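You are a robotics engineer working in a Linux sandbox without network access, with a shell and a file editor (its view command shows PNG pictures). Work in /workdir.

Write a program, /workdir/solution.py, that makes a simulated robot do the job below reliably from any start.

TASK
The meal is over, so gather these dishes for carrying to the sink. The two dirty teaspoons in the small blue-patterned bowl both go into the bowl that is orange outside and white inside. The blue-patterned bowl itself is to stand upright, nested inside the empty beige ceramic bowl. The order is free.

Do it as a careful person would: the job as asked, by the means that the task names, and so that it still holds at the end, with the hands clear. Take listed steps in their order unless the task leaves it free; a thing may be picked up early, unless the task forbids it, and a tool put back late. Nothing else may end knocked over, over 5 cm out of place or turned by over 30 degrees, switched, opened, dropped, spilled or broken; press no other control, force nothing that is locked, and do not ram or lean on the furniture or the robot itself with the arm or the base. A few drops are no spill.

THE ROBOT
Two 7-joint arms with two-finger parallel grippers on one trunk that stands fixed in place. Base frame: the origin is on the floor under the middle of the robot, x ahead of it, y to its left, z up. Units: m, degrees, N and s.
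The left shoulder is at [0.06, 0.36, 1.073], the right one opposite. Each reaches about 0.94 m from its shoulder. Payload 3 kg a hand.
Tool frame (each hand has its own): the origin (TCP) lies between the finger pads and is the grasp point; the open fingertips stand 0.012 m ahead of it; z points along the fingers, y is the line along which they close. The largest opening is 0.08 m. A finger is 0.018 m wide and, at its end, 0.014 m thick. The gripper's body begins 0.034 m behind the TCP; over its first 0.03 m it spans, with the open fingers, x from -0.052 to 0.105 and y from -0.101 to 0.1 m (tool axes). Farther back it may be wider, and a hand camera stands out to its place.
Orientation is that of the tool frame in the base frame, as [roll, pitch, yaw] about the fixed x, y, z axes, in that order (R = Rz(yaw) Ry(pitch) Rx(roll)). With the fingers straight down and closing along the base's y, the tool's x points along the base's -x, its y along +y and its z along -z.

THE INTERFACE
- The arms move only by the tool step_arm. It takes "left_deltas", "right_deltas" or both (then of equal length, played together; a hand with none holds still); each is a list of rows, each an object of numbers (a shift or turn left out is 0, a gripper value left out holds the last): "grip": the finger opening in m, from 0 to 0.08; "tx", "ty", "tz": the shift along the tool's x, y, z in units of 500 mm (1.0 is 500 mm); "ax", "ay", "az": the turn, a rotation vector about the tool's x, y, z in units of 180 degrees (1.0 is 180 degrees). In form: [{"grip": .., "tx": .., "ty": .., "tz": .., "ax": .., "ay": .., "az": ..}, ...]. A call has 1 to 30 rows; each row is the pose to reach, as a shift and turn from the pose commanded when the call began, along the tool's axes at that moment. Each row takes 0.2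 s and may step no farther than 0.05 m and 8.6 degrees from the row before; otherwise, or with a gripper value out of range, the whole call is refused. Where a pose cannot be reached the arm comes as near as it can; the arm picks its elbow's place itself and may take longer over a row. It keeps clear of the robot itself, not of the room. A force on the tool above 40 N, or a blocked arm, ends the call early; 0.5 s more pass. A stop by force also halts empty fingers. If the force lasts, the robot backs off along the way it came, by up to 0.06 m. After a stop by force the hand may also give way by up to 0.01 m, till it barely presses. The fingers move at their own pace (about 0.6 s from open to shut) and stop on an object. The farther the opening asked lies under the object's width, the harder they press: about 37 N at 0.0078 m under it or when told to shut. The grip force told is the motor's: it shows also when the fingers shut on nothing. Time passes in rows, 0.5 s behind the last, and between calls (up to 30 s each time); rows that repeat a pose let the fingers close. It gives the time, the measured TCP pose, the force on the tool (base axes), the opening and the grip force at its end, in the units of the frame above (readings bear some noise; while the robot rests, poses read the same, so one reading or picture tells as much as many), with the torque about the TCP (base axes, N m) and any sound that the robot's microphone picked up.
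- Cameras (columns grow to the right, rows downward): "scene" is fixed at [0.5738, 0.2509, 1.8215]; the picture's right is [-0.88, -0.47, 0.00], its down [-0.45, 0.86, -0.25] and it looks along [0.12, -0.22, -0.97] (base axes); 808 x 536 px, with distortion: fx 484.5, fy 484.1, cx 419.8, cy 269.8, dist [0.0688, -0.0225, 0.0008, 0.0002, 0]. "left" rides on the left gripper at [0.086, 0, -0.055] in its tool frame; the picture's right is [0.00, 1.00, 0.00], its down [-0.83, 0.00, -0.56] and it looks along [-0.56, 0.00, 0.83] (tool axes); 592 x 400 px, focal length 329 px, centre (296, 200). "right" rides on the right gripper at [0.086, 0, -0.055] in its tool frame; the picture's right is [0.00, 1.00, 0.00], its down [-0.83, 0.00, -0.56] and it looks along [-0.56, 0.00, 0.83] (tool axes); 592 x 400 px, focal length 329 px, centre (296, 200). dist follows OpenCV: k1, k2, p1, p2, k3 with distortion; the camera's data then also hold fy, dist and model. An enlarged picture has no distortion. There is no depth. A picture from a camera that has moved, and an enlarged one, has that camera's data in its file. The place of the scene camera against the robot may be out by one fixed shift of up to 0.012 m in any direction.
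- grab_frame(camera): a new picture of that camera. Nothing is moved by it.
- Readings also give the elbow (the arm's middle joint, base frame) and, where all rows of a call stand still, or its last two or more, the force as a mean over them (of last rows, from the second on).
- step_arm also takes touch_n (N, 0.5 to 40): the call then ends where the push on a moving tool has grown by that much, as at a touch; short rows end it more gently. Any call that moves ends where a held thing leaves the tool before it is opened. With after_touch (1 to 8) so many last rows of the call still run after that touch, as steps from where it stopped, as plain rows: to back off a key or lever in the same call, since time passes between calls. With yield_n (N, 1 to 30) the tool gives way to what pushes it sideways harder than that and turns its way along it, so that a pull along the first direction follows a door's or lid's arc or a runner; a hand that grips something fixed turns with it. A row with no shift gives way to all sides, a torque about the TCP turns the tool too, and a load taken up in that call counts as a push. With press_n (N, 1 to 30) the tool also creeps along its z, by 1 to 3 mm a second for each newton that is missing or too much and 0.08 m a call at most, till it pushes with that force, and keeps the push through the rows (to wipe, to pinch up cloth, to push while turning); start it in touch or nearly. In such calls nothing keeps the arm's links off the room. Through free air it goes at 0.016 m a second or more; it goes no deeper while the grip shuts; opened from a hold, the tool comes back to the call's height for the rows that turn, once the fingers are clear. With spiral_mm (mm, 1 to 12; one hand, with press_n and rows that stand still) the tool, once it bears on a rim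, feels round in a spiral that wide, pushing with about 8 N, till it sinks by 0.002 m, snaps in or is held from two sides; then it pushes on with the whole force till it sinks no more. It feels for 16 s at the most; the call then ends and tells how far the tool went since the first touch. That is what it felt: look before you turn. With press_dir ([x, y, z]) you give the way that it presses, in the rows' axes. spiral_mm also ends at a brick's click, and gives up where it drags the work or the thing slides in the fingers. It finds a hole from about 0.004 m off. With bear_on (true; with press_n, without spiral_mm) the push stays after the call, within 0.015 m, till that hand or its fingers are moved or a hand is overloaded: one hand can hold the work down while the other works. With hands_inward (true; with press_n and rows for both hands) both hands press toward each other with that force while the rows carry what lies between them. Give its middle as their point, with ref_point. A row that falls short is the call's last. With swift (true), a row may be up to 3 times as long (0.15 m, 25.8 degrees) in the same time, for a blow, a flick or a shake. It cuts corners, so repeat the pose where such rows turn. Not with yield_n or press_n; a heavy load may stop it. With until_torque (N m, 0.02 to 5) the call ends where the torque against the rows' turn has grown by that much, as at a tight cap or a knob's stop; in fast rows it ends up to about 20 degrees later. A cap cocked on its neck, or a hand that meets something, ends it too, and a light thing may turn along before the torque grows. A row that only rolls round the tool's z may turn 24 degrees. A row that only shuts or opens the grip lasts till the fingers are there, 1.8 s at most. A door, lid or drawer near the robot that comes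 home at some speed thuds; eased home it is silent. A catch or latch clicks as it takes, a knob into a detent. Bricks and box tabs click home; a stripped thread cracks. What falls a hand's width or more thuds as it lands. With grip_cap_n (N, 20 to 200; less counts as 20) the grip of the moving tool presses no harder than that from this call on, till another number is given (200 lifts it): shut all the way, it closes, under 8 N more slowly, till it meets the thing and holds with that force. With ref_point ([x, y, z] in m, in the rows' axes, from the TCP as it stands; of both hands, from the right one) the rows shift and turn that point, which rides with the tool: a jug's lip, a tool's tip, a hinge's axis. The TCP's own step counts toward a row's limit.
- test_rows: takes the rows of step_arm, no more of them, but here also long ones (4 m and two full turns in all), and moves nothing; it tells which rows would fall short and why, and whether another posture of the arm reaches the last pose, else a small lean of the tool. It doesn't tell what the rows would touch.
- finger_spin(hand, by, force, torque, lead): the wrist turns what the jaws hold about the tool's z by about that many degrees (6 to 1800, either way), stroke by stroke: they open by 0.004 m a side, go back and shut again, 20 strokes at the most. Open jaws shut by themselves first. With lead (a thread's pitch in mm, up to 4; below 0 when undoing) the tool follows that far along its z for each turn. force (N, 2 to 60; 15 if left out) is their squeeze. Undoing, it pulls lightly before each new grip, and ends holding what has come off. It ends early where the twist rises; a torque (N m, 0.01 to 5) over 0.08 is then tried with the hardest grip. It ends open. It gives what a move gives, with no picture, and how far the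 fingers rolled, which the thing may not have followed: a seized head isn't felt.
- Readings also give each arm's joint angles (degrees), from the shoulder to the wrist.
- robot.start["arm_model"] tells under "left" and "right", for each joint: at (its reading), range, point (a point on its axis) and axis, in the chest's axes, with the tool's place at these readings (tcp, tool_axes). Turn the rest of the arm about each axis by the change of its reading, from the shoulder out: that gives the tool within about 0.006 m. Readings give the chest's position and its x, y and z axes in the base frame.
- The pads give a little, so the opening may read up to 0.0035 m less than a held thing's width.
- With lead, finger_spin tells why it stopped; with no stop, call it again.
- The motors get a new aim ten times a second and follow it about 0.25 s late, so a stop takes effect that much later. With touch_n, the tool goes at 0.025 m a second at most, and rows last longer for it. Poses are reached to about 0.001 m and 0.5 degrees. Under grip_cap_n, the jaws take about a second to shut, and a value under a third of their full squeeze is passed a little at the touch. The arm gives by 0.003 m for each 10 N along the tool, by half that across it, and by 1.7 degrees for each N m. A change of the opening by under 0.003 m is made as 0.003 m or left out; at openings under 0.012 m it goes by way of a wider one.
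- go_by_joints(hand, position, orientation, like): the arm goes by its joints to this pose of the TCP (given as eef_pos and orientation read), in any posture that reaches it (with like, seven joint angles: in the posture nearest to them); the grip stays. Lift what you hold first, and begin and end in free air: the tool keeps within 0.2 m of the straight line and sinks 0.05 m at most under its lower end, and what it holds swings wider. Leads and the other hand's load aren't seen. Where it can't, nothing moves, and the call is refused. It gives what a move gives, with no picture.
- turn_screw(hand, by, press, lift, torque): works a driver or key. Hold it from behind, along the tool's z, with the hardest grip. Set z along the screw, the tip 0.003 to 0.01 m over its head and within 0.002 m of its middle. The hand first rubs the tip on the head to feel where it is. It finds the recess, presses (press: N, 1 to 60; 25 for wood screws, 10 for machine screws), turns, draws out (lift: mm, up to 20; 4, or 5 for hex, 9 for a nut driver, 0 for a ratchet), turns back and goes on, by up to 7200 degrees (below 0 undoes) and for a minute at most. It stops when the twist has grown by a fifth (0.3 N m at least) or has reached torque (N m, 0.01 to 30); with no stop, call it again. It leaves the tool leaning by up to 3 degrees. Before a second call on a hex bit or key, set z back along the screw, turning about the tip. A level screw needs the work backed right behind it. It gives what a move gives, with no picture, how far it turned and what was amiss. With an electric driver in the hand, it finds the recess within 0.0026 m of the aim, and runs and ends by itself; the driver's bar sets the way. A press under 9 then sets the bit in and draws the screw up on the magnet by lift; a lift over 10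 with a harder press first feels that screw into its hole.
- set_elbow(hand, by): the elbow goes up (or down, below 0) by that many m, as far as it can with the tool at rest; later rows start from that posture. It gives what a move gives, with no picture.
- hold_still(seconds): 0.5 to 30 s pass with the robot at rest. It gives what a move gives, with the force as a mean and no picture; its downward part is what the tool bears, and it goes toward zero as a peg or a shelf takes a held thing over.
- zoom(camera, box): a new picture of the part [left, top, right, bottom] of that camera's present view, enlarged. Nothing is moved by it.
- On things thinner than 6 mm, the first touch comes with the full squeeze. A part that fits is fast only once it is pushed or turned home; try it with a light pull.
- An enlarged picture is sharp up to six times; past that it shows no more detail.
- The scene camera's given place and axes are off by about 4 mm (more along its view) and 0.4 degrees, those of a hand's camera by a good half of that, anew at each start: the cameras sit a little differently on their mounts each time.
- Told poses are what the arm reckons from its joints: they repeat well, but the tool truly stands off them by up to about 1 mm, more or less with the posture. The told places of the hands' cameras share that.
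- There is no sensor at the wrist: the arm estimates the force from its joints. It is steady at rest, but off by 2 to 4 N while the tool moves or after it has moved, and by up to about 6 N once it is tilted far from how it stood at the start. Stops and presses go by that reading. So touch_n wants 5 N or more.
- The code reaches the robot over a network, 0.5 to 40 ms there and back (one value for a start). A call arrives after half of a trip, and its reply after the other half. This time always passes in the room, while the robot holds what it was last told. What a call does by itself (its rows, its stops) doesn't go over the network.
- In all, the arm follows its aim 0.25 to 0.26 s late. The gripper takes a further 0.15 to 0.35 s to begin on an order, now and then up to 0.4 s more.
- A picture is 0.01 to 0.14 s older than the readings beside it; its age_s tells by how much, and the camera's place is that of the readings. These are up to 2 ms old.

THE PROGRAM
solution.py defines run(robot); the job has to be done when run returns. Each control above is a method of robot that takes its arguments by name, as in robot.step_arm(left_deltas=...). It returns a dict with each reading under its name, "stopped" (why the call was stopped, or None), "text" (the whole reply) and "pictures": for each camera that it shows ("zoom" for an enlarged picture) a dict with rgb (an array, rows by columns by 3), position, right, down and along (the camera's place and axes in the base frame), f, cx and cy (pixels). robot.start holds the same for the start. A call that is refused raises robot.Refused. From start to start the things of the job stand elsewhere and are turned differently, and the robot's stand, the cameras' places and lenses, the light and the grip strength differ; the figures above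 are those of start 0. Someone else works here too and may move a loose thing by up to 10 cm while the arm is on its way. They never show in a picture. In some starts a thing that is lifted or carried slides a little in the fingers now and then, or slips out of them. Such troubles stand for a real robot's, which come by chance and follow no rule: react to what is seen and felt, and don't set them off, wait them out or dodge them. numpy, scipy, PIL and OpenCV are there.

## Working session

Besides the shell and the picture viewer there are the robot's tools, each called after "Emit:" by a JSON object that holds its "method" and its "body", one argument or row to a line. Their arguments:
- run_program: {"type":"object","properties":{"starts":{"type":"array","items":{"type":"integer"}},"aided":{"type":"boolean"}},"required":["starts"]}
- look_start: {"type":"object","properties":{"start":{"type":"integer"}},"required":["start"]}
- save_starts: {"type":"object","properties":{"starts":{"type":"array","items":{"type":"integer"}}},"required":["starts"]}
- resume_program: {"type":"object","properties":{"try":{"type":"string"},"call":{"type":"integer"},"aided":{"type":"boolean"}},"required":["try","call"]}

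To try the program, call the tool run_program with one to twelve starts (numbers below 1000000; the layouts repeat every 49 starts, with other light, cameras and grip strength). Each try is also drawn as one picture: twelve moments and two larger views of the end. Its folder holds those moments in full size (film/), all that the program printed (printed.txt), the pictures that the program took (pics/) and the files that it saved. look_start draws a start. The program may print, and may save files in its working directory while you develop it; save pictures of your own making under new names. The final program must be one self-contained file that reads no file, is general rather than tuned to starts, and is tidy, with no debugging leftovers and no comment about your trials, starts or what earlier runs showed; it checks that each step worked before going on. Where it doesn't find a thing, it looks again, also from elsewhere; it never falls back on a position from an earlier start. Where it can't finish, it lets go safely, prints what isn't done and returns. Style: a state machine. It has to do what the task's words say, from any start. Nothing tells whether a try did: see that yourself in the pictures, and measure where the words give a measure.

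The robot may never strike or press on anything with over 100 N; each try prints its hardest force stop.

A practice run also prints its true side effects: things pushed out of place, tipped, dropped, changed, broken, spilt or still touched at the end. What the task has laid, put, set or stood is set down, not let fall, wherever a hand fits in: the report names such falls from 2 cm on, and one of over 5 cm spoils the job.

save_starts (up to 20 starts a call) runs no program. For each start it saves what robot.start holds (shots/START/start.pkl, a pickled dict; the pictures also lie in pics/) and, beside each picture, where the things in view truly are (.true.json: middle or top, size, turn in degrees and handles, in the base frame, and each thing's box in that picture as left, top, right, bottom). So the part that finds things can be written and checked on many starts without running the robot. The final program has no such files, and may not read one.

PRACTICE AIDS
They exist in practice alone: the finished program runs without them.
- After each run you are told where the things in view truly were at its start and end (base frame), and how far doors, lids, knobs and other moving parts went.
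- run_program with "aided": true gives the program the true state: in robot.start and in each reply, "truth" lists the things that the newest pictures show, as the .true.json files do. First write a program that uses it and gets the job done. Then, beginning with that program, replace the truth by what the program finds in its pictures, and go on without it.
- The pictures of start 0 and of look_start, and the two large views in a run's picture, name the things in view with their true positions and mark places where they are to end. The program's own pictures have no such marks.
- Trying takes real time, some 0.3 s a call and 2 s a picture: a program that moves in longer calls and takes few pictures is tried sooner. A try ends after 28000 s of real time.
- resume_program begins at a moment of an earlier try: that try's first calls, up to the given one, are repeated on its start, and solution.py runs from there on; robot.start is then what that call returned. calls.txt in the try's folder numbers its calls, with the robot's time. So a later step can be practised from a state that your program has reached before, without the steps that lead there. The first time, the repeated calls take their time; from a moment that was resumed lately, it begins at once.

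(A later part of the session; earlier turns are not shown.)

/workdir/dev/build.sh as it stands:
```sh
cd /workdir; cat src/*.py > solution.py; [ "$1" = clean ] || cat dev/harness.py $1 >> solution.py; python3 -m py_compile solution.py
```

```bash
cd /workdir && cat src/d_spoon.py src/e_arm.py
```

```text
# ---------------------------------------------------------------- spoons

HALF_SPOON = 0.071
STRAY = 0.19  # the farthest that a fallen spoon is looked for from the way it was carried


def teaspoon_outline():
    """Corners round a teaspoon: x runs from its head to its handle's end, z out of its hollow."""
    sweep = np.linspace(0, 0.9 * np.pi, 20)
    head = np.stack([-48 - 23 * np.cos(sweep), 15 * np.sin(sweep), 0 * sweep], -1)
    handle = [(-23, 3.2, 0.4), (-18, 2.7, 2), (-8, 2.4, 5.5), (5, 2.8, 5), (20, 4, 4.4),
              (40, 5.3, 3.4), (60, 6.5, 1.2), (66, 5.2, 1), (70, 3.2, 1), (71, 0, 1)]
    side = np.vstack([head, handle]) / 1000
    way = np.r_[0, np.cumsum(norm(np.diff(side, axis=0)))]
    side = np.stack([np.interp(np.linspace(0, way[-1], 45), way, c) for c in side.T], -1)
    return np.vstack([side, side[-2:0:-1] * [1, -1, 1]])


OUTLINE = teaspoon_outline()
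HEAD = OUTLINE[:, 0] < -0.025


def spoon_outline(poses):
    """Outlines for poses (x, y, z, azimuth and elevation of the handle, roll)."""
    along = ray(poses[..., 3], poses[..., 4])
    level = ray(poses[..., 3] + np.pi / 2)
    across = level * np.cos(poses[..., 5:]) + np.cross(along, level) * np.sin(poses[..., 5:])
    return poses[..., None, :3] + OUTLINE @ np.stack([along, across, np.cross(along, across)], -2)


class Spoon:
    """A teaspoon, given by a pose as `spoon_outline` takes it."""

    def __init__(self, pose):
        self.pose, self.outline = pose, spoon_outline(pose)
        self.middle, self.along = pose[:3], ray(pose[3], pose[4])
        self.on_table = self.outline[:, 2].max() < TABLE + 0.025

    def at(self, distance):
        return self.middle + np.multiply.outer(distance, self.along)

    def apart(self, other):
        ends = np.array([-HALF_SPOON, HALF_SPOON])
        return norm(self.at(ends) - other.at(ends)).max()

    def support(self, patches):
        return np.array([patch.support(self.outline, 0.0008) for patch in patches])

    def behind(self, other, patches, margin):
        """Which corners lie within the other spoon's outline, grown by a margin, in each patch."""
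        inside = []
        for patch in patches:
            border = patch.locate(other.outline).astype(np.float32)
            inside.append([cv2.pointPolygonTest(border, corner, True) * patch.pixel > -margin
                           for corner in patch.locate(self.outline).tolist()])
        return np.array(inside)


def spoon_shapes(patch, count):
    """Head tip and handle end, on the patch's plane, of the most spoon-like outlines."""
    azimuths = np.arange(0, 360, 4) * DEG
    best = np.zeros((len(azimuths), patch.size, patch.size), np.float32)
    scales = np.zeros(best.shape, np.float32)
    for k, azimuth in enumerate(azimuths):
        for scale in (0.72, 0.8, 0.88, 0.96, 1.04):
            flat = (OUTLINE * [scale, 0.95, 0]) @ turn(UP * azimuth).T
            match = patch.sweep(flat[:, :2], 0.0016)
            scales[k][match > best[k]] = scale
            best[k] = np.maximum(best[k], match)
    rows, columns = np.mgrid[:patch.size, :patch.size]
    found = []
    for _ in range(count):
        k, row, column = np.unravel_index(np.argmax(best), best.shape)
        half = ray(azimuths[k]) * HALF_SPOON * scales[k, row, column]
        middle = patch.place(column, row)
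        found.append((middle - half, middle + half))
        near = np.hypot(rows - row, columns - column) * patch.pixel < 0.011
        for other in range(k - 2, k + 3):
            best[other % len(azimuths)][near] = 0
    return found


def spoon_match(patches, poses, slack, roll=0.0):
    """Mean edge match of poses, less penalties for sinking in the table or straying from a roll."""
    outlines = spoon_outline(poses)
    rolled = np.maximum(np.abs(np.sin(poses[..., 5] - roll)) - 0.5, 0)
    sunk = np.maximum(TABLE - 0.005 - outlines[..., 2].min(-1), 0)
    match = np.mean([patch.support(outlines, slack).mean(-1) for patch in patches], 0)
    return match - rolled - 10 * sunk


def raise_spoon(patches, eye, tip, end):
    """The best match of all patches, and its pose, along the lines of sight to a spoon's ends."""
    heights = np.arange(TABLE + 0.002, TABLE + 0.125, 0.004)[:, None]
    tips, ends = (eye + (p - eye) * (heights - eye[2]) / (p[2] - eye[2]) for p in (tip, end))
    tips, ends = np.repeat(tips, len(heights), 0), np.tile(ends, (len(heights), 1))
    span = ends - tips
    poses = np.c_[(tips + ends) / 2, azimuth_of(span), elevation_of(span), np.zeros(len(span))]
    misfit = np.maximum(np.abs(norm(span) - 2 * HALF_SPOON) - 0.008, 0)
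    values = spoon_match(patches, poses, 0.0025) - 10 * misfit
    return values.max(), poses[np.argmax(values)]


def spoons_on_edge(patches, bowl):
    """Matches and poses of spoons that stand on one edge in a bowl, with the handle on its rim."""
    rests = grid(np.arange(0.005, 0.04, 0.005), np.arange(-0.03, 0.031, 0.004),
                 np.arange(24, 37, 4) * DEG, (-np.pi / 2, np.pi / 2))
    out, lane, rise = rests[:, :1], rests[:, 1:2], rests[:, 2:3]
    guesses = []
    for azimuth in np.arange(0, 360, 4) * DEG:
        middles = bowl.rim + ray(azimuth) * out + ray(azimuth + np.pi / 2) * lane
        middles = at_height(middles, TABLE + 0.02 + 0.05 * np.sin(rise))
        poses = np.c_[middles, np.full(len(rests), azimuth), rests[:, 2:]]
        values = spoon_match(patches, poses, 0.0025, np.pi / 2)
        guesses += [(values[k], poses[k]) for k in np.argsort(-values)[:40]]
    return guesses


def fit_spoon(patches, pose):
    """Fits a spoon to the patches' edges, with its hollow as the pose has it or the other way."""
    def fit(start, slack, share):
        spread = np.array([0.002, 0.002, 0.003, 2 * DEG, 3 * DEG, 18 * DEG]) * share
        return climb(lambda poses: spoon_match(patches, poses, slack, pose[5]), start, spread, 6)

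    rough = [fit(np.r_[pose[:5], pose[5] + flip], 0.0016, 1.0) for flip in (0, np.pi)]
    return Spoon(fit(max(rough, key=lambda pair: pair[1])[0], 0.0008, 0.4)[0])


def own_match(spoon, others, patches):
    """Edge matches of a spoon's head and handle, but for what other spoons hide or account for."""
    free = np.ones((len(patches), len(OUTLINE)), bool)
    for other in others:
        free &= ~spoon.behind(other, patches, 0.002)
    support = spoon.support(patches) * free
    head = support[:, HEAD].sum() / max(free[:, HEAD].sum(), 0.3 * free[:, HEAD].size)
    handle = support[:, ~HEAD].sum() / max(free[:, ~HEAD].sum(), 0.7 * free[:, ~HEAD].size)
    return head, handle


def lies_on(spoon, other, patches):
    """Whether the spoon's edges, rather than the other one's, show where the two overlap."""
    def shown(one, two):
        overlap = one.behind(two, patches, -0.001)
        return one.support(patches)[overlap].sum() / (overlap.sum() + 1)
    return shown(spoon, other) > shown(other, spoon)


def confirm_spoons(patches, guesses, known, bowls):
    """The known spoons and those, up to two in all, that the best (match, pose) guesses fit."""
    spoons, tried, fits = list(known), [], []
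    for _, pose in sorted(guesses, key=lambda guess: -guess[0])[:400]:
        guess = Spoon(pose)
        if len(tried) < 12 and all(guess.apart(other) > 0.012 for other in known + tried + fits):
            tried.append(guess)
            spoon = fit_spoon(patches, pose)
            if not any(bowl.pierced_by(spoon.outline) for bowl in bowls):
                fits.append(spoon)
    while fits and len(spoons) < 2:
        head, handle = np.transpose([own_match(spoon, spoons, patches) for spoon in fits])
        values = (0.35 * head + 0.65 * handle) * (head > 0.28) * (handle > 0.4)
        if values.max() < 0.45:
            break
        spoons.append(fits.pop(np.argmax(values)))
    return spoons


def find_spoons(cameras, around, half, bowls):
    """The teaspoons near a place, the upper one first, from pictures taken at different spots."""
    middle = at_height(around, TABLE + 0.035)
    patches = [Patch(camera, middle, half + 0.02, 0.0006) for camera in cameras]
    guesses = [raise_spoon(patches, camera['position'], tip, end) for camera in cameras
               for tip, end in spoon_shapes(Patch(camera, middle, half, 0.0011), 12)]
    spoons = confirm_spoons(patches, guesses, [], bowls)
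    for bowl in bowls:
        if len(spoons) < 2 and gap(bowl.rim, around) < 0.02:
            spoons = confirm_spoons(patches, spoons_on_edge(patches, bowl), spoons, bowls)
    if len(spoons) == 2 and lies_on(spoons[1], spoons[0], patches):
        spoons.reverse()
    return spoons


def changed_places(before, after, way, bowls):
    """Places near a way and off the bowls where two pictures of the table differ the most."""
    middle = at_height(way.mean(0), TABLE)
    old, new = (Patch(camera, middle, 0.42, 0.003) for camera in (before, after))
    change = new.shade - old.shade
    change = np.abs(change - np.median(change, (0, 1))).max(2)
    change = np.clip(change - 4 * np.median(change), 0, 0.3) * new.seen
    for bowl in bowls:
        rim = bowl.rim + CIRCLE * (bowl.shape.radius + 0.006)
        cv2.fillPoly(change, [np.rint(new.locate(rim)).astype(np.int32)], 0)
    places = new.place(*peaks(cv2.GaussianBlur(change, (0, 0), 11), 31, 20))
    return [place for place in places if gap(way, place).min() < STRAY][:3]


def held_outline(holds, roll):
    """Outlines in the tool's frame for holds (pitch about y, reach to the middle, offset)."""
    pitch, reach, offset = holds[..., :1], holds[..., 1:2], holds[..., 2:]
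    along = np.cos(pitch) * [1, 0, 0] - np.sin(pitch) * UP
    normal = np.cross(along, [0, -1, 0])
    across = np.cos(roll) * np.array([0, -1, 0]) + np.sin(roll) * normal
    axes = np.stack([along, across, np.cross(along, across)], -2)
    return (normal * offset - along * reach)[..., None, :] + OUTLINE @ axes


def fit_held_spoon(sightings, hold, flat):
    """How a spoon sits in the fingers, from side pictures paired with the tool's poses.

    Gives the hold, the roll and the match; `hold` is what is expected, and `flat` tells
    that the fingers are on the handle's faces rather than its edges.
    """
    patches = [Patch(camera, pose.place, 0.15, 0.0006, pose.axes[:, [0, 2, 1]])
               for camera, pose in sightings]
    in_sight = OUTLINE[:, 0] < hold[1] - 0.02

    def score(holds, roll):
        outlines = held_outline(holds, roll)
        matches = [patch.support(pose.apply(outlines), 0.0012)[..., in_sight].mean(-1)
                   for patch, (_, pose) in zip(patches, sightings)]
        return np.mean(matches, 0) - np.abs(holds - hold) @ [0.15, 2.0, 2.0]

    pitches, slides = np.arange(-75, 76, 1.5) * DEG, np.arange(-0.021, 0.022, 0.003)
    guesses = hold * [1, 1, 0] + grid(pitches, slides, np.arange(-0.012, 0.013, 0.002))
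    fits = []
    for roll in np.array([0, np.pi]) + flat * np.pi / 2:
        start = guesses[np.argmax(score(guesses, roll))]
        best, value = climb(lambda holds: score(holds, roll), start, [DEG, 0.002, 0.001], 5, 120)
        fits.append((best, roll, value))
    return max(fits, key=lambda fit: fit[2])


# ---------------------------------------------------------------- arms

class Stuck(Exception):
    """The step in hand can't go on."""


class Arm:
    """One arm with its gripper and its camera. `readings` is shared with the other arm."""

    def __init__(self, robot, hand, readings):
        self.robot, self.hand, self.readings = robot, hand, readings
        self.side = 1 if hand == 'left' else -1
        model, chest = robot.start['arm_model'][hand], np.array(readings['chest position'])
        self.at, self.limits = np.radians(model['at']), np.radians(model['range']) + [0.08, -0.08]
        self.points, self.joint_axes = chest + model['point'], unit(model['axis'])
        self.shoulder, self.first = self.points[0], self.pose
        self.limits[[3, 5], 0] = 41 * DEG, 5 * DEG  # keeps elbow and wrist from straightening
        self.camera = robot.start['pictures'][hand]
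        self.mount = self.first.local(self.camera['position'])
        self.holding = False
        self.failed = []  # the poses of grasps that came to nothing

    @property
    def pose(self):
        angles = self.readings[f'{self.hand}_orientation']
        return Pose(np.array(self.readings[f'{self.hand}_eef_pos']),
                    Rotation.from_euler('xyz', angles, degrees=True).as_matrix())

    @property
    def width(self):
        return self.readings[f'{self.hand}_gripper_width']

    def bearing(self, place):
        return azimuth_of(place - self.shoulder)

    def roll(self, place, heading):
        """About how the last joint stands for a heading, wrapped into that joint's range."""
        angle = self.side * (heading - np.pi - self.bearing(place))
        return (angle + 225 * DEG) % (2 * np.pi) - 225 * DEG

    def forward(self, joints):
        """The tool's pose at these joint angles, and its Jacobian."""
        frame, points, axes = Pose(np.zeros(3), np.eye(3)), [], []
        turns = turn(self.joint_axes * (joints - self.at)[:, None])
        for point, axis, rotation in zip(self.points, self.joint_axes, turns):
            points.append(frame.apply(point))
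            axes.append(frame.axes @ axis)
            frame = Pose(frame.apply(point - rotation @ point), frame.axes @ rotation)
        tool = Pose(frame.apply(self.first.place), frame.axes @ self.first.axes)
        return tool, np.hstack([np.cross(axes, tool.place - points), axes]).T

    def posture(self, pose):
        """Joint angles that reach a pose with the elbow straight up, or None."""
        roll = self.roll(pose.place, heading_and_lean(pose.axes)[0])
        joints = np.array([-self.side * self.bearing(pose.place), 0.3, 0, 1.6, 0, 1.1, roll])
        for _ in range(16):
            tool, jacobian = self.forward(joints)
            twist = Rotation.from_matrix(pose.axes @ tool.axes.T).as_rotvec()
            error = np.r_[pose.place - tool.place, twist]
            if norm(error) < 0.0005:
                return joints
            jacobian[:, 2] = 0
            step = jacobian.T @ np.linalg.solve(jacobian @ jacobian.T + 1e-4 * np.eye(6), error)
            joints = np.clip(joints + step / max(1, norm(step) / 0.6), *self.limits.T)
        return None

    def strain(self, *poses):
        """A cost for straightening elbow or wrist in any of the poses; infinite out of reach."""
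        worst = 0.0
        for pose in poses:
            joints = self.posture(pose)
            if joints is None:
                return np.inf
            worst = max(worst, (46 - joints[3] / DEG) / 5, (24 - joints[5] / DEG) / 4)
        return worst

    def note(self, reply):
        """Takes in a call's readings, and checks that a held thing is still there."""
        self.readings.update(reply)
        if self.holding and (self.width < 0.0008 or 'left the tool' in (reply['stopped'] or '')):
            self.holding = False
            raise Stuck('the held thing slipped out of the fingers')

    def is_at(self, pose, near=0.004):
        here = self.pose
        return norm(here.place - pose.place) < near and angle_between(here, pose) < 10 * near

    def travel(self, pose):
        """Takes the empty hand by its joints to a pose well above the dishes."""
        if self.is_at(pose):
            return
        joints = self.posture(pose)
        if joints is None:
            raise Stuck(f'the {self.hand} hand has no posture for its next place')
        self.rise()
        angles = Rotation.from_matrix(pose.axes).as_euler('xyz', degrees=True)
        self.note(self.robot.go_by_joints(hand=self.hand, position=pose.place.tolist(),
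                                          orientation=angles.tolist(),
                                          like=np.degrees(joints).tolist()))
        if not self.is_at(pose):
            self.glide(pose)

    def rise(self):
        """Takes the hand straight up, clear of the dishes."""
        if self.pose.place[2] < CLEAR - 0.01:
            self.glide(self.above(self.pose))

    def above(self, pose):
        """A pose lifted clear of the dishes, and drawn in a little."""
        return pose.shifted(-0.02 * ray(self.bearing(pose.place))).raised_to(CLEAR)

    def path(self, goal, step):
        """Poses on the straight way to the goal, turning the way that the last joint can."""
        start, ends = self.pose, []
        for pose in (start, goal):
            heading, lean = heading_and_lean(pose.axes)
            heading = np.pi + self.bearing(pose.place) + self.side * self.roll(pose.place, heading)
            ends.append(np.r_[pose.place, heading, lean])
        change = ends[1] - ends[0]
        count = int(max(norm(change[:3]) / step, norm(change[3:]) / (6.5 * DEG))) + 1
        way = np.linspace(*ends, count + 1)[1:]
        return [Pose(values[:3], tool_axes(values[3], values[4:])) for values in way]

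    def glide(self, goal, step=0.025, grip=None, **options):
        """Moves in a straight line; tells whether a touch that was asked for ended the move."""
        poses = self.path(goal, step)
        while poses:
            start, rows = self.pose, []
            part, poses = poses[:22], poses[22:]
            for pose in part:
                twist = Rotation.from_matrix(start.axes.T @ pose.axes).as_rotvec()
                values = np.r_[start.local(pose.place) / 0.5, twist / np.pi].tolist()
                rows.append(dict(zip(('tx', 'ty', 'tz', 'ax', 'ay', 'az'), values)))
                if grip is not None:
                    rows[-1]['grip'] = grip
            self.note(self.robot.step_arm(**{f'{self.hand}_deltas': rows}, **options))
            if self.readings['stopped'] and 'touch_n' in options:
                return True
            if not self.is_at(part[-1], 0.008):
                raise Stuck(f'the {self.hand} hand was held up on its way')
        return False

    def grip(self, width):
        self.holding = False
        self.note(self.robot.step_arm(**{f'{self.hand}_deltas': [{'grip': float(width)}]}))

    def views(self, target):
        """Three poses for seeing a target in depth, from as near above it as the arm gets."""
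        bearing, height = self.bearing(target), 0.28
        offsets = [(-0.035, 0.06, 0), (0.045, 0, 0), (-0.035, -0.06, 0)] @ turn(-UP * bearing)
        for back, swing in product(np.arange(0, 0.3, 0.02), (self.side * np.pi / 2, 0, np.pi)):
            poses, facing = [], ray(bearing + swing)
            for offset in offsets:
                eye = target + UP * height + offset - ray(bearing) * back
                lean = 28 * DEG + 0.6 * np.arctan(max((target - eye) @ facing, -0.02) / height)
                axes = tool_axes(bearing + swing, facing * lean)
                poses.append(Pose(eye - axes @ self.mount, axes))
            if self.strain(*poses) < np.inf:
                return poses
        raise Stuck(f'the {self.hand} hand gets no view of its work')

    def station(self):
        """Where the hand waits: off the scene camera's view, looking across the table."""
        heading = -self.side * 52 * DEG
        axes = tool_axes(heading + np.pi, ray(heading) * 20 * DEG)
        return Pose(np.array([0.38, self.side * 0.31, 1.27]) - axes @ self.mount, axes)

    def look(self, middle, half):
        """A close-up of a place from the hand's camera."""
        change = self.pose.axes @ self.first.axes.T
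        camera = {key: change @ self.camera[key] for key in ('right', 'down', 'along')}
        camera = dict(self.camera, position=self.pose.apply(self.mount), **camera)
        return close_up(self.robot, self.hand, camera, middle, half)


def close_up(robot, name, camera, middle, half):
    """A new picture from a camera, enlarged to show `half` to all sides of a place."""
    height, width = camera['rgb'].shape[:2]
    along, across = camera['down'] * half, camera['right'] * half
    u, v = project(camera, middle + np.array([along, -along, across, -across]))
    box = np.clip([u.min(), v.min(), u.max(), v.max()], 0, [width, height] * 2).astype(int)
    if min(box[2:] - box[:2]) < 40 or box[2] - box[0] > 0.8 * width:
        return robot.grab_frame(camera=name)['pictures'][name]
    return robot.zoom(camera=name, box=box.tolist())['pictures']['zoom']
```

```bash
cd /workdir && cat src/f_plan.py; cat dev/harness.py; cat dev/brief.sh dev/key.sh; cat dev/scen_drop.py
```

```text
# ---------------------------------------------------------------- planning

def shell(low, high):
    """Points about a centimetre apart on the faces of a box."""
    points = grid(*(np.linspace(a, b, round((b - a) / 0.011) + 1) for a, b in zip(low, high)))
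    return points[((points == low) | (points == high)).any(1)]


# The gripper's body, and its camera's bracket, in the tool's frame.
BODY = np.vstack([shell((-0.035, -0.102, -0.11), (0.035, 0.102, -0.034)),
                  shell((-0.052, -0.03, -0.11), (0.105, 0.03, -0.034))])


def finger_points(opening):
    ys = opening / 2 + np.array([0, 0.007, 0.014])
    return grid([-0.009, 0, 0.009], np.r_[ys, -ys], np.linspace(-0.03, 0.012, 8))


def clearance(points, bowls, spoons=()):
    """The least distance from any of the points to any of the dishes, where it is small."""
    def near(place):
        return points[norm(points - place) < 0.11]

    distances = [bowl.distance(near(bowl.rim)) for bowl in bowls]
    distances += [norm(near(spoon.middle)[:, None] - spoon.outline[::2]) for spoon in spoons]
    return min([1.0] + [distance.min(initial=1) for distance in distances])


def crowding(pose, opening, bowls, spoons=(), gripped=()):
    """A cost for how near an open hand comes to things; infinite where it would hit them."""
    body, fingers = pose.apply(BODY), pose.apply(finger_points(opening))
    body_room = min(clearance(body, [*bowls, *gripped], spoons), body[:, 2].min() - TABLE)
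    finger_room = clearance(fingers, bowls, spoons)
    if body_room < 0.007 or finger_room < 0.0025:
        return np.inf
    return max(0.015 - body_room, 0) / 0.002 + max(0.008 - finger_room, 0) / 0.001


def cheapest(options, extra_cost):
    """The option of least total cost among (cost, option) pairs, or None; extra costs are slow."""
    best, least = None, np.inf
    for cost, option in sorted(options, key=lambda pair: pair[0]):
        if cost >= least:
            break
        total = cost + extra_cost(option)
        if total < least:
            best, least = option, total
    return best


Grasp = namedtuple('Grasp', 'pose opening')
APPROACH = 0.065  # a grasp is closed in on from this far back along the fingers


def grasp_cost(arm, grasp, bowls, spoons, gripped=()):
    """What a grasp costs in nearness to other things, in reach, and in likeness to failed ones."""
    pose, cost = grasp.pose, 0.0
    for back in (0, 0.02):
        if cost < np.inf:
            cost = max(cost, crowding(pose.backed(back), grasp.opening, bowls, spoons, gripped))
    if cost < np.inf:
        cost += arm.strain(pose, pose.backed(APPROACH), arm.above(pose))
    for failed in arm.failed:
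        unlike = norm(pose.place - failed.place) / 0.008 + angle_between(pose, failed) / (20 * DEG)
        cost += 20 * np.exp(-unlike ** 2)
    return cost


def plan_spoon_grasp(arm, spoon, bowls, others):
    """A pinch across the handle that the arm reaches without touching anything else, or None.

    A spoon on the table may be pinched askew, where it has room to swing into line.
    """
    options, level = [], ray(spoon.pose[3] + np.pi / 2)
    for reach, skew in product((0.045, 0.054, 0.034, 0.02, 0.005), (0, 16, -16, 32, -32)):
        place = at_height(spoon.at(reach), TABLE + 0.004) if spoon.on_table else spoon.at(reach)
        swing = turn(UP * skew * DEG)
        swung = place + (spoon.outline - place) @ swing.T
        if skew and not (spoon.on_table and all(bowl.room_to(swung) > 0 for bowl in bowls)):
            continue
        for flip, roll, pitch, opening in product((0, 1), range(-36, 37, 4), range(-36, 37, 12),
                                                  (0.036,) if skew else (0.036, 0.024)):
            axes = swing @ turn(spoon.along * roll * DEG) @ turn(level * pitch * DEG)
            pose = Pose(place, axes @ tool_axes(spoon.pose[3] + flip * np.pi))
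            raised = max(TABLE + 0.001 - pose.apply(finger_points(opening))[:, 2].min(), 0)
            cost = ((roll / 10) ** 2 + (pitch / 15) ** 2 + (skew / 11) ** 2 + 4 * flip
                    + abs(reach - 0.045) / 0.004 + (0.036 - opening) / 0.004 + raised / 0.001)
            if raised < 0.013:
                options.append((cost, Grasp(pose.shifted(UP * raised), opening)))
    return cheapest(options, lambda grasp: grasp_cost(arm, grasp, bowls, others))


def plan_dragging(arm, spoon, bowls, others):
    """A pose with the shut fingertips on a spoon that lies on the table, and a shift that slides
    it into the open between the bowls; or None."""
    rims = np.array([bowl.rim for bowl in bowls])
    near, far, shifts = rims.min(0) - [0.02, 0.05, 1], rims.max(0) + [0.05, 0.05, 1], []
    for direction, distance in product(CIRCLE[::4], (0.04, 0.07, 0.1, 0.14)):
        shift = direction * distance
        way = spoon.outline + np.linspace(0.15, 1, 7)[:, None, None] * shift
        end = spoon.middle + shift
        if (all(bowl.room_to(way) > 0.002 and not bowl.overhangs(way[-1]) for bowl in bowls)
                and (near < end).all() and (end < far).all()):
            room = min(gap(spoon.at(0.045) + shift, bowl.rim) - bowl.shape.radius for bowl in bowls)
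            stretch = max(gap(end, arm.shoulder) - 0.74, 0)
            shifts.append((distance / 0.04 + (stretch - min(room, 0.115)) / 0.004, shift))
    options = []
    for (cost, shift), reach, heading, lean in product(
            sorted(shifts, key=lambda pair: pair[0])[:8], (0.005, 0.035, 0.06, -0.048),
            range(0, 360, 20), (0, 15, -15, 28, 40)):
        axes = tool_axes(heading * DEG, ray(heading * DEG) * lean * DEG)
        tips = finger_points(0) @ axes.T
        lowest = tips[tips[:, 2] < tips[:, 2].min() + 0.001].mean(0)
        aim = at_height(spoon.at(reach), TABLE + 0.007) - 0.004 * unit(shift)
        cost += abs(reach - 0.005) / 0.01 + 8 * (reach < 0) + abs(lean) / 5
        options.append((cost, (Pose(aim - lowest, axes), shift)))

    def extra_cost(option):
        pose, shift = option
        cost = 0.0
        for share in (0, 1, 0.5):
            if cost < np.inf:
                touch = Grasp(pose.shifted(share * shift), 0)
                cost = max(cost, grasp_cost(arm, touch, bowls, others))
        return cost
    return cheapest(options, extra_cost)


def plan_laying(arm, outline, bowl, bowls, lying, opening):
    """A pose that puts one end of a held spoon (its outline in the tool's frame) on the bowl's
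    floor, the head if possible, beside any spoon that lies there; or None."""
    ends = outline[0], outline[len(outline) // 2]
    options, heading = [], heading_and_lean(arm.pose.axes)[0]
    for flip, swing, rise, roll in product(
            (0, 1), range(-180, 180, 20), (38, 32, 44, 22, 54), (0, 15, -15, 28, -28)):
        axes = tool_axes(heading + swing * DEG)
        span = axes @ (ends[1 - flip] - ends[flip])
        along, level = ray(azimuth_of(span), rise * DEG), ray(azimuth_of(span) + np.pi / 2)
        axes = turn(along * roll * DEG) @ turn_between(unit(span), along) @ axes
        for lane, spare in product((0.017, -0.017), (0, 0.008, 0.016, 0.028)):
            place = bowl.rim - unit(along * FLAT) * 0.042 + level * lane - axes @ ends[flip]
            place[2] = TABLE + 0.009 + spare - (outline @ axes[2]).min()
            cost = abs(swing) / 40 + abs(rise - 38) / 4 + abs(roll) / 5 + 8 * flip + spare / 0.001
            if bowl.outside_by(place + outline @ axes.T).max(initial=-1) < -0.002:
                options.append((cost, Pose(place, axes)))

    def extra_cost(pose):
        cost, corners = crowding(pose, opening, bowls, lying), pose.apply(outline)
        for spoon in lying:
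            cost += max(0.003 - gap(corners[:, None], spoon.outline).min(), 0) / 0.001
            cost += max(0.036 - gap(corners[HEAD].mean(0), spoon.at(-0.048)), 0) / 0.0015
        return cost if cost == np.inf else cost + arm.strain(pose, pose.raised_to(CLEAR))
    return cheapest(options, extra_cost)


def plan_bowl_grasp(arm, bowl, others, spoons):
    """A pinch on the rim, along the wall, that the arm reaches without touching anything else.

    At the end of its reach the hand stays short of the rim, opens wider and draws the bowl in.
    """
    options, tipped = [], turn_between(UP, bowl.opening)
    for swing, lean, (short, opening) in product(
            range(-180, 180, 15), (16, 20, 24, 28, 32, 10),
            ((0, 0.035), (0, 0.02), (0, 0.012), (0.008, 0.045), (0.016, 0.058), (0.025, 0.07))):
        inward = arm.bearing(bowl.rim) + swing * DEG
        axes = tipped @ tool_axes(inward + arm.side * np.pi / 2, ray(inward) * lean * DEG)
        place = bowl.rim - tipped @ (ray(inward) * (0.056 + short) + UP * 0.011)
        cost = ((swing / 30) ** 2 + ((lean - 16) / 5) ** 2 + abs(opening - 0.035) / 0.003
                + short / 0.002 - (place[2] - bowl.rim[2]) / 0.004)
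        options.append((cost, Grasp(Pose(place, axes), opening)))
    return cheapest(options, lambda grasp: grasp_cost(arm, grasp, others, spoons, [bowl]))


def plan_setting(arm, held, rim, others, leeway):
    """A pose that stands a held bowl upright with its rim's middle at a place, or `leeway` off
    it, away from the fingers."""
    upright, middle = turn_between(held.opening, UP) @ arm.pose.axes, arm.pose.local(held.rim)
    options = []
    for swing, lean in product(range(-180, 180, 10), (0, 6, 12)):
        axes = turn(UP * swing * DEG) @ upright
        inward = unit(axes @ middle * FLAT)
        axes = turn(np.cross(inward, UP) * lean * DEG) @ axes
        options.append((abs(swing) / 30 + lean, Pose(rim + inward * leeway - axes @ middle, axes)))

    def extra_cost(pose):
        cost = arm.strain(pose, pose.shifted(UP * 0.07))
        return cost if cost == np.inf else cost + crowding(pose, 0.013, others)
    return cheapest(options, extra_cost)


def plan_better_place(arms, bowl, others, spoons):
    """A free place on the table for the bowl, a short way off, that suits both arms; or None."""
    options = []
    for direction, distance in product(CIRCLE[::4], (0.05, 0.08, 0.11)):
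        way = bowl.rim + np.linspace(0.3, 1, 6)[:, None] * direction * distance
        room = min([gap(way, other.rim).min() - other.shape.radius for other in others]
                   + [gap(way[-1], spoon.outline).min() for spoon in spoons])
        if room > bowl.shape.radius + 0.025 and way[-1, 0] > min(other.rim[0] for other in others):
            farthest = max(gap(way[-1], arm.shoulder) for arm in arms)
            options.append((max(farthest, 0.8) + 0.1 * distance - 0.2 * min(room, 0.16), way[-1]))
    return cheapest(options, lambda place: 0)


# ======== development harness (not part of the final program)
import pickle as _pk, sys as _sys, time as _tm
np.set_printoptions(precision=4, suppress=True, linewidth=200)
_run = run
class _Spy:
    def __init__(s, robot):
        s.r = robot; s.start = robot.start; s.Refused = robot.Refused; s.n = 0; s.last = dict(robot.start); s.T = {}; s.sp = []; s.calls=0
    def __getattr__(s, name):
        def f(**kw):
            s.calls+=1
            try: r = getattr(s.r, name)(**kw)
            except s.r.Refused as e:
                _log('   REFUSED', name, str(e)[:300]); raise
            st = _sys._getframe(1); names = []
            while st: names.append(st.f_code.co_name); st = st.f_back
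            names = [n for n in names if n in _WHERE]
            if name in ('grab_frame', 'zoom'):
                s.n += 1; c = r['pictures']['zoom' if name == 'zoom' else kw['camera']]
                if 'truth' in r:
                    for t in r['truth']:
                        if t['name'] in ('blue pattern bowl', 'orange bowl', 'cream bowl'):
                            k = t['name'].split()[0]
                            if k in s.T and norm(np.array(t['centre']) - s.T[k]) > 0.003: _log('   TRUE-MOVE', k, t['centre'], t['tilt'])
                            s.T[k] = np.array(t['centre'])
                    s.sp = [Spoon(np.r_[t['centre'], np.radians([t['yaw'], t['tilt']]), 0]) for t in r['truth'] if t['name'] == 'dirty teaspoon']
                c = dict(c); rgb = c.pop('rgb'); c['png'] = cv2.imencode('.png', rgb)[1]
                _pk.dump(dict(cam=c, truth=r.get('truth'), r={k: v for k, v in s.last.items() if k not in ('pictures', 'truth', 'arm_model')}),
                         open(f'{s.n:03d}_{kw["camera"]}_{"-".join(names[::-1])}.pkl', 'wb'))
            else:
                s.last.update(r)
                h = kw.get('hand') or ('left' if 'left_deltas' in kw else 'right')
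                snd = [l for l in r['text'].split('\n') if 'heard' in l]
                _log(f'  c{s.calls} {name[:4]} {h} t{r["t"]:.1f}', r[h + '_eef_pos'], np.round(r[h + '_joint angles']).astype(int).tolist(), 'F', r[h + '_ft_force'], 'w', r[h + '_gripper_width'], (r['stopped'] or '')[:90], snd or '')
            return r
        return f
_WHERE = {x.name.lower() for x in State} | {'inspect', 'has_moved', 'look_round', 'remember', 'see_held_bowl'}
def _log(*a): print(*a, file=_F)
def _wrap(name, show):
    g = globals(); f = g[name]
    def w(*a, **k):
        t0 = _tm.time(); r = f(*a, **k); _log(f'    [{_S.n}] {name} {_tm.time()-t0:.1f}s', show(r, *a)); return r
    g[name] = w
def _berr(b): return f'{b.rim} err {gap(b.rim, _S.T[b.name])*1000:.0f}' if b.name in _S.T else str(b.rim)
def _serr(s):
    if not _S.sp: return ''
    t = min(_S.sp, key=s.apart); return f'err {((s.at(0.045)-t.at(0.045))*1000).round()} {s.apart(t)*1000:.0f}'
def _pose(p): h, l = heading_and_lean(p.axes); return f'{p.place} hd {h/DEG:.0f} lean {(l/DEG).round()}'
_M = []; _P = {}
_fb = fit_bowl
def fit_bowl(*a):
    r = _fb(*a); _M.append(r); return r
_om = own_match
def own_match(s, *a):
    r = _om(s, *a); _P[id(s)] = (s, r); return r
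def _ms():
    r = ' '.join(f'{m[1]:.2f}' for m in _M); _M.clear(); return r
def _sp(r, *a):
    t = f'N={len(r)} ' + ' | '.join(f'{np.round(_P[id(s)][1],2)} {s.middle} {(s.pose[3:]/DEG).round()} {_serr(s)}' for s in r)
    rest = sorted((v for v in _P.values() if v[0] not in r), key=lambda v: -v[1][0] * v[1][1])[:1]; _P.clear()
    return t + ' REST ' + ' '.join(f'{np.round(v[1],2)}' for v in rest)
_wrap('find_bowls', lambda r, c: {k: _berr(b) for k, b in r.items()})
_wrap('find_spoons', _sp)
_wrap('changed_places', lambda r, *a: [p[:2] for p in r])
_wrap('plan_dragging', lambda r, *a: r and f'{_pose(r[0])} {r[1]}')
def _herr(r, s):
    if not _S.sp: return ''
    o = s[-1][1].apply(held_outline(r[0], r[1])); m = (o[0] + o[44]) / 2
    return 'miderr', ((m - min((t.middle for t in _S.sp), key=lambda c: norm(c - m))) * 1000).round()
_wrap('fit_held_spoon', lambda r, s, h, fl: (f'{r[2]:.2f} pitch {r[0][0]/DEG:.0f} (exp {h[0]/DEG:.0f}) {r[0][1:]} roll {r[1]/DEG:.0f}', _herr(r, s)))
for _n in ('plan_spoon_grasp', 'plan_bowl_grasp'): _wrap(_n, lambda r, *a: r and f'{_pose(r.pose)} open {r.opening}')
for _n in ('plan_laying', 'plan_setting'): _wrap(_n, lambda r, *a: r and _pose(r))
def _state(n):
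    f = getattr(Job, n)
    def w(self):
        _log('STATE', n.upper()); r = f(self)
        if n == 'check_nest': b, m = _M[-1]; _log(f'    nest {m:.2f}', ((b.rim - self.bowls['cream'].rim) * 1000).round(), round(b.tilt / DEG)); _M.clear()
        return r
    setattr(Job, n, w)
for _x in State:
    if _x.name != 'END': _state(_x.name.lower())
def _method(n, show):
    f = getattr(Job, n)
    def w(self, *a):
        _M.clear()
        try: r = f(self, *a)
        except Stuck: _log(f'    [{_S.n}] {n} STUCK', _ms()); raise
        _log(f'    [{_S.n}] {n}', show(self, r, *a), 'm', _ms()); return r
    setattr(Job, n, w)
_method('see_held_bowl', lambda j, b: f'tilt {b.tilt/DEG:.1f} seen {_M[-1][0].tilt/DEG:.1f} err {((b.rim - b.opening * 0.0265 - _S.T.get("blue", b.rim)) * 1000).round()}')
_method('inspect', lambda j, r, n, h: f'{n} {_berr(j.bowls[n])} dz {(_M[-2][0].rim[2]-j.bowls[n].rim[2])*1000:.0f} bias {(j.bias[n]*1000).round()}')
_method('has_moved', lambda j, r, n: f'{n} ' + (f'MOVED {_berr(j.bowls[n])}' if r else 'no'))
_wrap('search_bowl', lambda r, *a: f'{r[1]:.2f} {_berr(r[0])} tilt {r[0].tilt/DEG:.0f}')
_wrap('plan_better_place', lambda r, *a: r)
def run(robot):
    global _F, _S
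    _F = open('log.txt', 'w', buffering=1); _S = _Spy(robot); t0 = _tm.time()
    import builtins
    globals()['print'] = lambda *a, **k: (builtins.print(*a, file=_F), None if k.get('file') else builtins.print(*a))
    if 'scenario' in globals(): scenario()
    _run(_S)
    print('real', round(_tm.time() - t0), 'robot', _S.last['t'], 'pics', _S.n)
# usage: brief.sh runs/NNN
for d in $1_*; do echo "== $d $(grep -c '^STATE' $d/log.txt) states; $(tail -1 $d/log.txt)"; grep -E "^In |Not done|MOVED|STUCK|REFUSED|nest |heard|None|Traceback" $d/log.txt | cut -c1-${2:-130} | sed 's/ \+/ /g' | head -${3:-8}; done
# usage: key.sh log from count
grep -E "^STATE (SEARCH|DRAG|GRIP|LAY|SET|FIND_B)|find_spoons|plan_|fit_held|^In |TRUE|REFUSED|changed_|search_bowl|nest |MOVED|STUCK|stopped|see_held" $1 | grep -v "N=0" | sed 's/ \+/ /g; s/REST.*//; s/stopped in row/stop/; s/; the commanded.*//' | cut -c1-215 | sed -n "${2:-1},$((${2:-1}+${3:-40}))p"
def scenario():
    rng = np.random.default_rng(int(abs(_S.start['left_eef_pos'][0]) * 1e4) + 1)
    orig = Job.lay_spoon; n = [0]
    def lay(self):
        n[0] += 1
        if n[0] in (1, 3):
            arm = self.arm; u = max(rng.uniform(-0.2, 0.7), 0); arm.rise(); bowl = self.bowls['orange']
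            handle = azimuth_of(bowl.rim - self.watcher.pose.place) - np.pi / 2
            hover = Pose(bowl.rim + ray(handle) * 0.05, tool_axes(handle)).raised_to(CLEAR)
            way = arm.path(hover, 0.01); arm.glide(way[int(u * len(way))])
            arm.grip(0.03); self.robot.hold_still(seconds=1.0)
            raise Stuck(f'TEST drop at {u:.2f}')
        return orig(self)
    Job.lay_spoon = lay
    Job.check_nest = lambda self: State.FINISH
```

```bash
cd /workdir && sh dev/build.sh && wc -l solution.py
```

```text
1513 solution.py
```

Emit:
{"method": "run_program", "body": {
  "starts": [61,62,63,64,65,66,67,68,69,70,71,72],
  "aided": true
}}

```text
start 61: the program ran to its end; ended at 170 s after 132 calls; force stops 0; side effects: none; picture: runs/017_start61/film.png
truly, at the start (base frame, m): dirty teaspoon middle [0.816, -0.092, 0.79], turned -64.0 degrees; orange bowl middle [0.751, -0.386, 0.788], turned 71.0 degrees; dirty teaspoon middle [0.785, -0.091, 0.79], turned -104.0 degrees; blue pattern bowl middle [0.8, -0.06, 0.776], turned -90.0 degrees; cream bowl middle [0.672, 0.134, 0.776], turned 98.0 degrees
truly, at the end (base frame, m): dirty teaspoon middle [0.729, -0.38, 0.792], turned -151.0 degrees; orange bowl middle [0.751, -0.386, 0.788], turned 71.0 degrees; dirty teaspoon middle [0.745, -0.411, 0.792], turned -154.0 degrees; blue pattern bowl middle [0.673, 0.136, 0.783], turned -39.0 degrees; cream bowl middle [0.669, 0.132, 0.776], turned 99.0 degrees
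Done: both teaspoons are in the orange bowl and the blue bowl is nested.
real 267 robot 169.4 pics 60

start 62: the program ran to its end; ended at 171 s after 132 calls; force stops 0; side effects: none; picture: runs/017_start62/film.png
truly, at the start (base frame, m): dirty teaspoon middle [0.816, -0.142, 0.79], turned -64.0 degrees; orange bowl middle [0.642, -0.446, 0.788], turned 169.0 degrees; dirty teaspoon middle [0.785, -0.141, 0.79], turned -104.0 degrees; blue pattern bowl middle [0.8, -0.11, 0.776], turned -90.0 degrees; cream bowl middle [0.695, 0.192, 0.776], turned 136.0 degrees
truly, at the end (base frame, m): dirty teaspoon middle [0.633, -0.467, 0.792], turned -165.0 degrees; orange bowl middle [0.642, -0.446, 0.788], turned 169.0 degrees; dirty teaspoon middle [0.62, -0.436, 0.792], turned -162.0 degrees; blue pattern bowl middle [0.692, 0.19, 0.783], turned -125.0 degrees; cream bowl middle [0.693, 0.196, 0.776], turned 137.0 degrees
Done: both teaspoons are in the orange bowl and the blue bowl is nested.
real 284 robot 170.7 pics 60

start 63: the program ran to its end; ended at 172 s after 132 calls; force stops 0; side effects: none; picture: runs/017_start63/film.png
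truly, at the start (base frame, m): dirty teaspoon middle [0.816, -0.042, 0.79], turned -64.0 degrees; orange bowl middle [0.617, -0.152, 0.788], turned 178.0 degrees; dirty teaspoon middle [0.785, -0.041, 0.79], turned -104.0 degrees; blue pattern bowl middle [0.8, -0.01, 0.776], turned -90.0 degrees; cream bowl middle [0.729, 0.248, 0.776], turned 39.0 degrees
truly, at the end (base frame, m): dirty teaspoon middle [0.59, -0.148, 0.792], turned -136.0 degrees; orange bowl middle [0.615, -0.152, 0.788], turned 176.0 degrees; dirty teaspoon middle [0.606, -0.162, 0.785], turned -165.0 degrees; blue pattern bowl middle [0.729, 0.245, 0.783], turned -120.0 degrees; cream bowl middle [0.727, 0.251, 0.776], turned 38.0 degrees
Done: both teaspoons are in the orange bowl and the blue bowl is nested.
real 282 robot 171.4 pics 60

start 64: the program ran to its end; ended at 171 s after 132 calls; force stops 0; side effects: none; picture: runs/017_start64/film.png
truly, at the start (base frame, m): dirty teaspoon middle [0.766, -0.092, 0.79], turned -64.0 degrees; orange bowl middle [0.592, -0.3, 0.788], turned 77.0 degrees; dirty teaspoon middle [0.735, -0.091, 0.79], turned -104.0 degrees; blue pattern bowl middle [0.75, -0.06, 0.776], turned -90.0 degrees; cream bowl middle [0.571, 0.253, 0.776], turned -86.0 degrees; rice crumb middle [0.812, -0.226, 0.753], turned -90.0 degrees
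truly, at the end (base frame, m): dirty teaspoon middle [0.581, -0.319, 0.792], turned -165.0 degrees; orange bowl middle [0.592, -0.3, 0.788], turned 77.0 degrees; dirty teaspoon middle [0.573, -0.287, 0.792], turned -164.0 degrees; blue pattern bowl middle [0.568, 0.252, 0.783], turned -145.0 degrees; cream bowl middle [0.57, 0.256, 0.776], turned -86.0 degrees
Done: both teaspoons are in the orange bowl and the blue bowl is nested.
real 271 robot 170.9 pics 60

start 65: the program ran to its end; ended at 170 s after 133 calls; force stops 0; side effects: none; picture: runs/017_start65/film.png
truly, at the start (base frame, m): dirty teaspoon middle [0.766, -0.142, 0.79], turned -64.0 degrees; orange bowl middle [0.59, -0.302, 0.788], turned -85.0 degrees; dirty teaspoon middle [0.735, -0.141, 0.79], turned -104.0 degrees; blue pattern bowl middle [0.75, -0.11, 0.776], turned -90.0 degrees; cream bowl middle [0.713, 0.318, 0.776], turned 77.0 degrees; rice crumb middle [0.8, -0.298, 0.753], turned 50.0 degrees; rice crumb middle [0.812, -0.276, 0.753], turned -90.0 degrees; rice crumb middle [0.807, -0.232, 0.753], turned 120.0 degrees
truly, at the end (base frame, m): dirty teaspoon middle [0.571, -0.292, 0.792], turned -163.0 degrees; orange bowl middle [0.59, -0.302, 0.788], turned -85.0 degrees; dirty teaspoon middle [0.583, -0.319, 0.788], turned -168.0 degrees; blue pattern bowl middle [0.713, 0.317, 0.783], turned -111.0 degrees; cream bowl middle [0.711, 0.322, 0.776], turned 79.0 degrees
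Done: both teaspoons are in the orange bowl and the blue bowl is nested.
real 276 robot 169.6 pics 60

start 66: the program ran to its end; ended at 172 s after 132 calls; force stops 0; side effects: none; picture: runs/017_start66/film.png
truly, at the start (base frame, m): dirty teaspoon middle [0.866, -0.092, 0.79], turned -64.0 degrees; orange bowl middle [0.688, -0.207, 0.788], turned -97.0 degrees; dirty teaspoon middle [0.835, -0.091, 0.79], turned -104.0 degrees; blue pattern bowl middle [0.85, -0.06, 0.776], turned -90.0 degrees; cream bowl middle [0.74, 0.277, 0.776], turned -137.0 degrees
truly, at the end (base frame, m): dirty teaspoon middle [0.665, -0.207, 0.793], turned -130.0 degrees; orange bowl middle [0.688, -0.207, 0.788], turned -97.0 degrees; dirty teaspoon middle [0.683, -0.229, 0.792], turned -151.0 degrees; blue pattern bowl middle [0.736, 0.277, 0.783], turned -122.0 degrees; cream bowl middle [0.736, 0.283, 0.776], turned -137.0 degrees
Done: both teaspoons are in the orange bowl and the blue bowl is nested.
real 266 robot 171.5 pics 60

start 67: the program ran to its end; ended at 171 s after 135 calls; force stops 0; side effects: none; picture: runs/017_start67/film.png
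truly, at the start (base frame, m): dirty teaspoon middle [0.816, -0.092, 0.79], turned -64.0 degrees; orange bowl middle [0.658, -0.286, 0.788], turned 126.0 degrees; dirty teaspoon middle [0.785, -0.091, 0.79], turned -104.0 degrees; blue pattern bowl middle [0.8, -0.06, 0.776], turned -90.0 degrees; cream bowl middle [0.63, 0.078, 0.776], turned -75.0 degrees
truly, at the end (base frame, m): dirty teaspoon middle [0.636, -0.284, 0.792], turned -137.0 degrees; orange bowl middle [0.658, -0.286, 0.788], turned 126.0 degrees; dirty teaspoon middle [0.65, -0.308, 0.792], turned -157.0 degrees; blue pattern bowl middle [0.69, 0.069, 0.783], turned -60.0 degrees; cream bowl middle [0.686, 0.067, 0.776], turned -78.0 degrees
Done: both teaspoons are in the orange bowl and the blue bowl is nested.
real 273 robot 171.2 pics 62

start 68: the program ran to its end; ended at 165 s after 132 calls; force stops 0; side effects: none; picture: runs/017_start68/film.png
truly, at the start (base frame, m): dirty teaspoon middle [0.766, -0.042, 0.79], turned -64.0 degrees; orange bowl middle [0.585, -0.403, 0.788], turned 53.0 degrees; dirty teaspoon middle [0.735, -0.041, 0.79], turned -104.0 degrees; blue pattern bowl middle [0.75, -0.01, 0.776], turned -90.0 degrees; cream bowl middle [0.612, 0.237, 0.776], turned 87.0 degrees
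truly, at the end (base frame, m): dirty teaspoon middle [0.565, -0.392, 0.792], turned -166.0 degrees; orange bowl middle [0.585, -0.403, 0.788], turned 53.0 degrees; dirty teaspoon middle [0.578, -0.421, 0.788], turned -167.0 degrees; blue pattern bowl middle [0.614, 0.233, 0.783], turned -151.0 degrees; cream bowl middle [0.612, 0.24, 0.776], turned 88.0 degrees
Done: both teaspoons are in the orange bowl and the blue bowl is nested.
real 259 robot 165.3 pics 60

start 69: the program ran to its end; ended at 179 s after 132 calls; force stops 0; side effects: none; picture: runs/017_start69/film.png
truly, at the start (base frame, m): dirty teaspoon middle [0.866, -0.142, 0.79], turned -64.0 degrees; orange bowl middle [0.785, -0.43, 0.788], turned -102.0 degrees; dirty teaspoon middle [0.835, -0.141, 0.79], turned -104.0 degrees; blue pattern bowl middle [0.85, -0.11, 0.776], turned -90.0 degrees; cream bowl middle [0.7, 0.224, 0.776], turned 151.0 degrees
truly, at the end (base frame, m): dirty teaspoon middle [0.775, -0.436, 0.785], turned -123.0 degrees; orange bowl middle [0.785, -0.43, 0.788], turned -102.0 degrees; dirty teaspoon middle [0.778, -0.454, 0.792], turned -155.0 degrees; blue pattern bowl middle [0.698, 0.223, 0.783], turned -124.0 degrees; cream bowl middle [0.698, 0.229, 0.776], turned 153.0 degrees
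Done: both teaspoons are in the orange bowl and the blue bowl is nested.
real 277 robot 178.5 pics 60

start 70: the program ran to its end; ended at 165 s after 132 calls; force stops 0; side effects: none; picture: runs/017_start70/film.png
truly, at the start (base frame, m): dirty teaspoon middle [0.766, -0.092, 0.79], turned -64.0 degrees; orange bowl middle [0.579, -0.396, 0.788], turned 87.0 degrees; dirty teaspoon middle [0.735, -0.091, 0.79], turned -104.0 degrees; blue pattern bowl middle [0.75, -0.06, 0.776], turned -90.0 degrees; cream bowl middle [0.605, 0.238, 0.776], turned -155.0 degrees
truly, at the end (base frame, m): dirty teaspoon middle [0.56, -0.386, 0.792], turned -166.0 degrees; orange bowl middle [0.579, -0.396, 0.788], turned 87.0 degrees; dirty teaspoon middle [0.569, -0.419, 0.792], turned -169.0 degrees; blue pattern bowl middle [0.601, 0.239, 0.783], turned -135.0 degrees; cream bowl middle [0.605, 0.243, 0.776], turned -153.0 degrees
Done: both teaspoons are in the orange bowl and the blue bowl is nested.
real 267 robot 164.8 pics 60

start 71: the program ran to its end; ended at 172 s after 132 calls; force stops 0; side effects: none; picture: runs/017_start71/film.png
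truly, at the start (base frame, m): dirty teaspoon middle [0.766, -0.092, 0.79], turned -64.0 degrees; orange bowl middle [0.594, -0.451, 0.788], turned -99.0 degrees; dirty teaspoon middle [0.735, -0.091, 0.79], turned -104.0 degrees; blue pattern bowl middle [0.75, -0.06, 0.776], turned -90.0 degrees; cream bowl middle [0.621, 0.302, 0.776], turned 75.0 degrees
truly, at the end (base frame, m): dirty teaspoon middle [0.572, -0.442, 0.792], turned -148.0 degrees; orange bowl middle [0.594, -0.451, 0.788], turned -99.0 degrees; dirty teaspoon middle [0.582, -0.469, 0.792], turned -168.0 degrees; blue pattern bowl middle [0.618, 0.301, 0.783], turned -130.0 degrees; cream bowl middle [0.619, 0.306, 0.776], turned 75.0 degrees
Done: both teaspoons are in the orange bowl and the blue bowl is nested.
real 263 robot 171.4 pics 60

start 72: the program ran to its end; ended at 177 s after 132 calls; force stops 0; side effects: none; picture: runs/017_start72/film.png
truly, at the start (base frame, m): dirty teaspoon middle [0.866, -0.042, 0.79], turned -64.0 degrees; orange bowl middle [0.686, -0.187, 0.788], turned -93.0 degrees; dirty teaspoon middle [0.835, -0.041, 0.79], turned -104.0 degrees; blue pattern bowl middle [0.85, -0.01, 0.776], turned -90.0 degrees; cream bowl middle [0.716, 0.193, 0.776], turned 1.0 degrees; rice crumb middle [0.9, -0.198, 0.753], turned 50.0 degrees; rice crumb middle [0.912, -0.176, 0.753], turned -90.0 degrees; rice crumb middle [0.907, -0.132, 0.753], turned 120.0 degrees; rice crumb middle [0.94, -0.152, 0.753], turned -20.0 degrees; rice crumb middle [0.972, -0.164, 0.753], turned -170.0 degrees
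truly, at the end (base frame, m): dirty teaspoon middle [0.667, -0.182, 0.789], turned -138.0 degrees; orange bowl middle [0.686, -0.187, 0.788], turned -93.0 degrees; dirty teaspoon middle [0.681, -0.202, 0.786], turned -155.0 degrees; blue pattern bowl middle [0.722, 0.189, 0.783], turned -131.0 degrees; cream bowl middle [0.716, 0.194, 0.776], turned 1.0 degrees
Done: both teaspoons are in the orange bowl and the blue bowl is nested.
real 286 robot 176.7 pics 60
```

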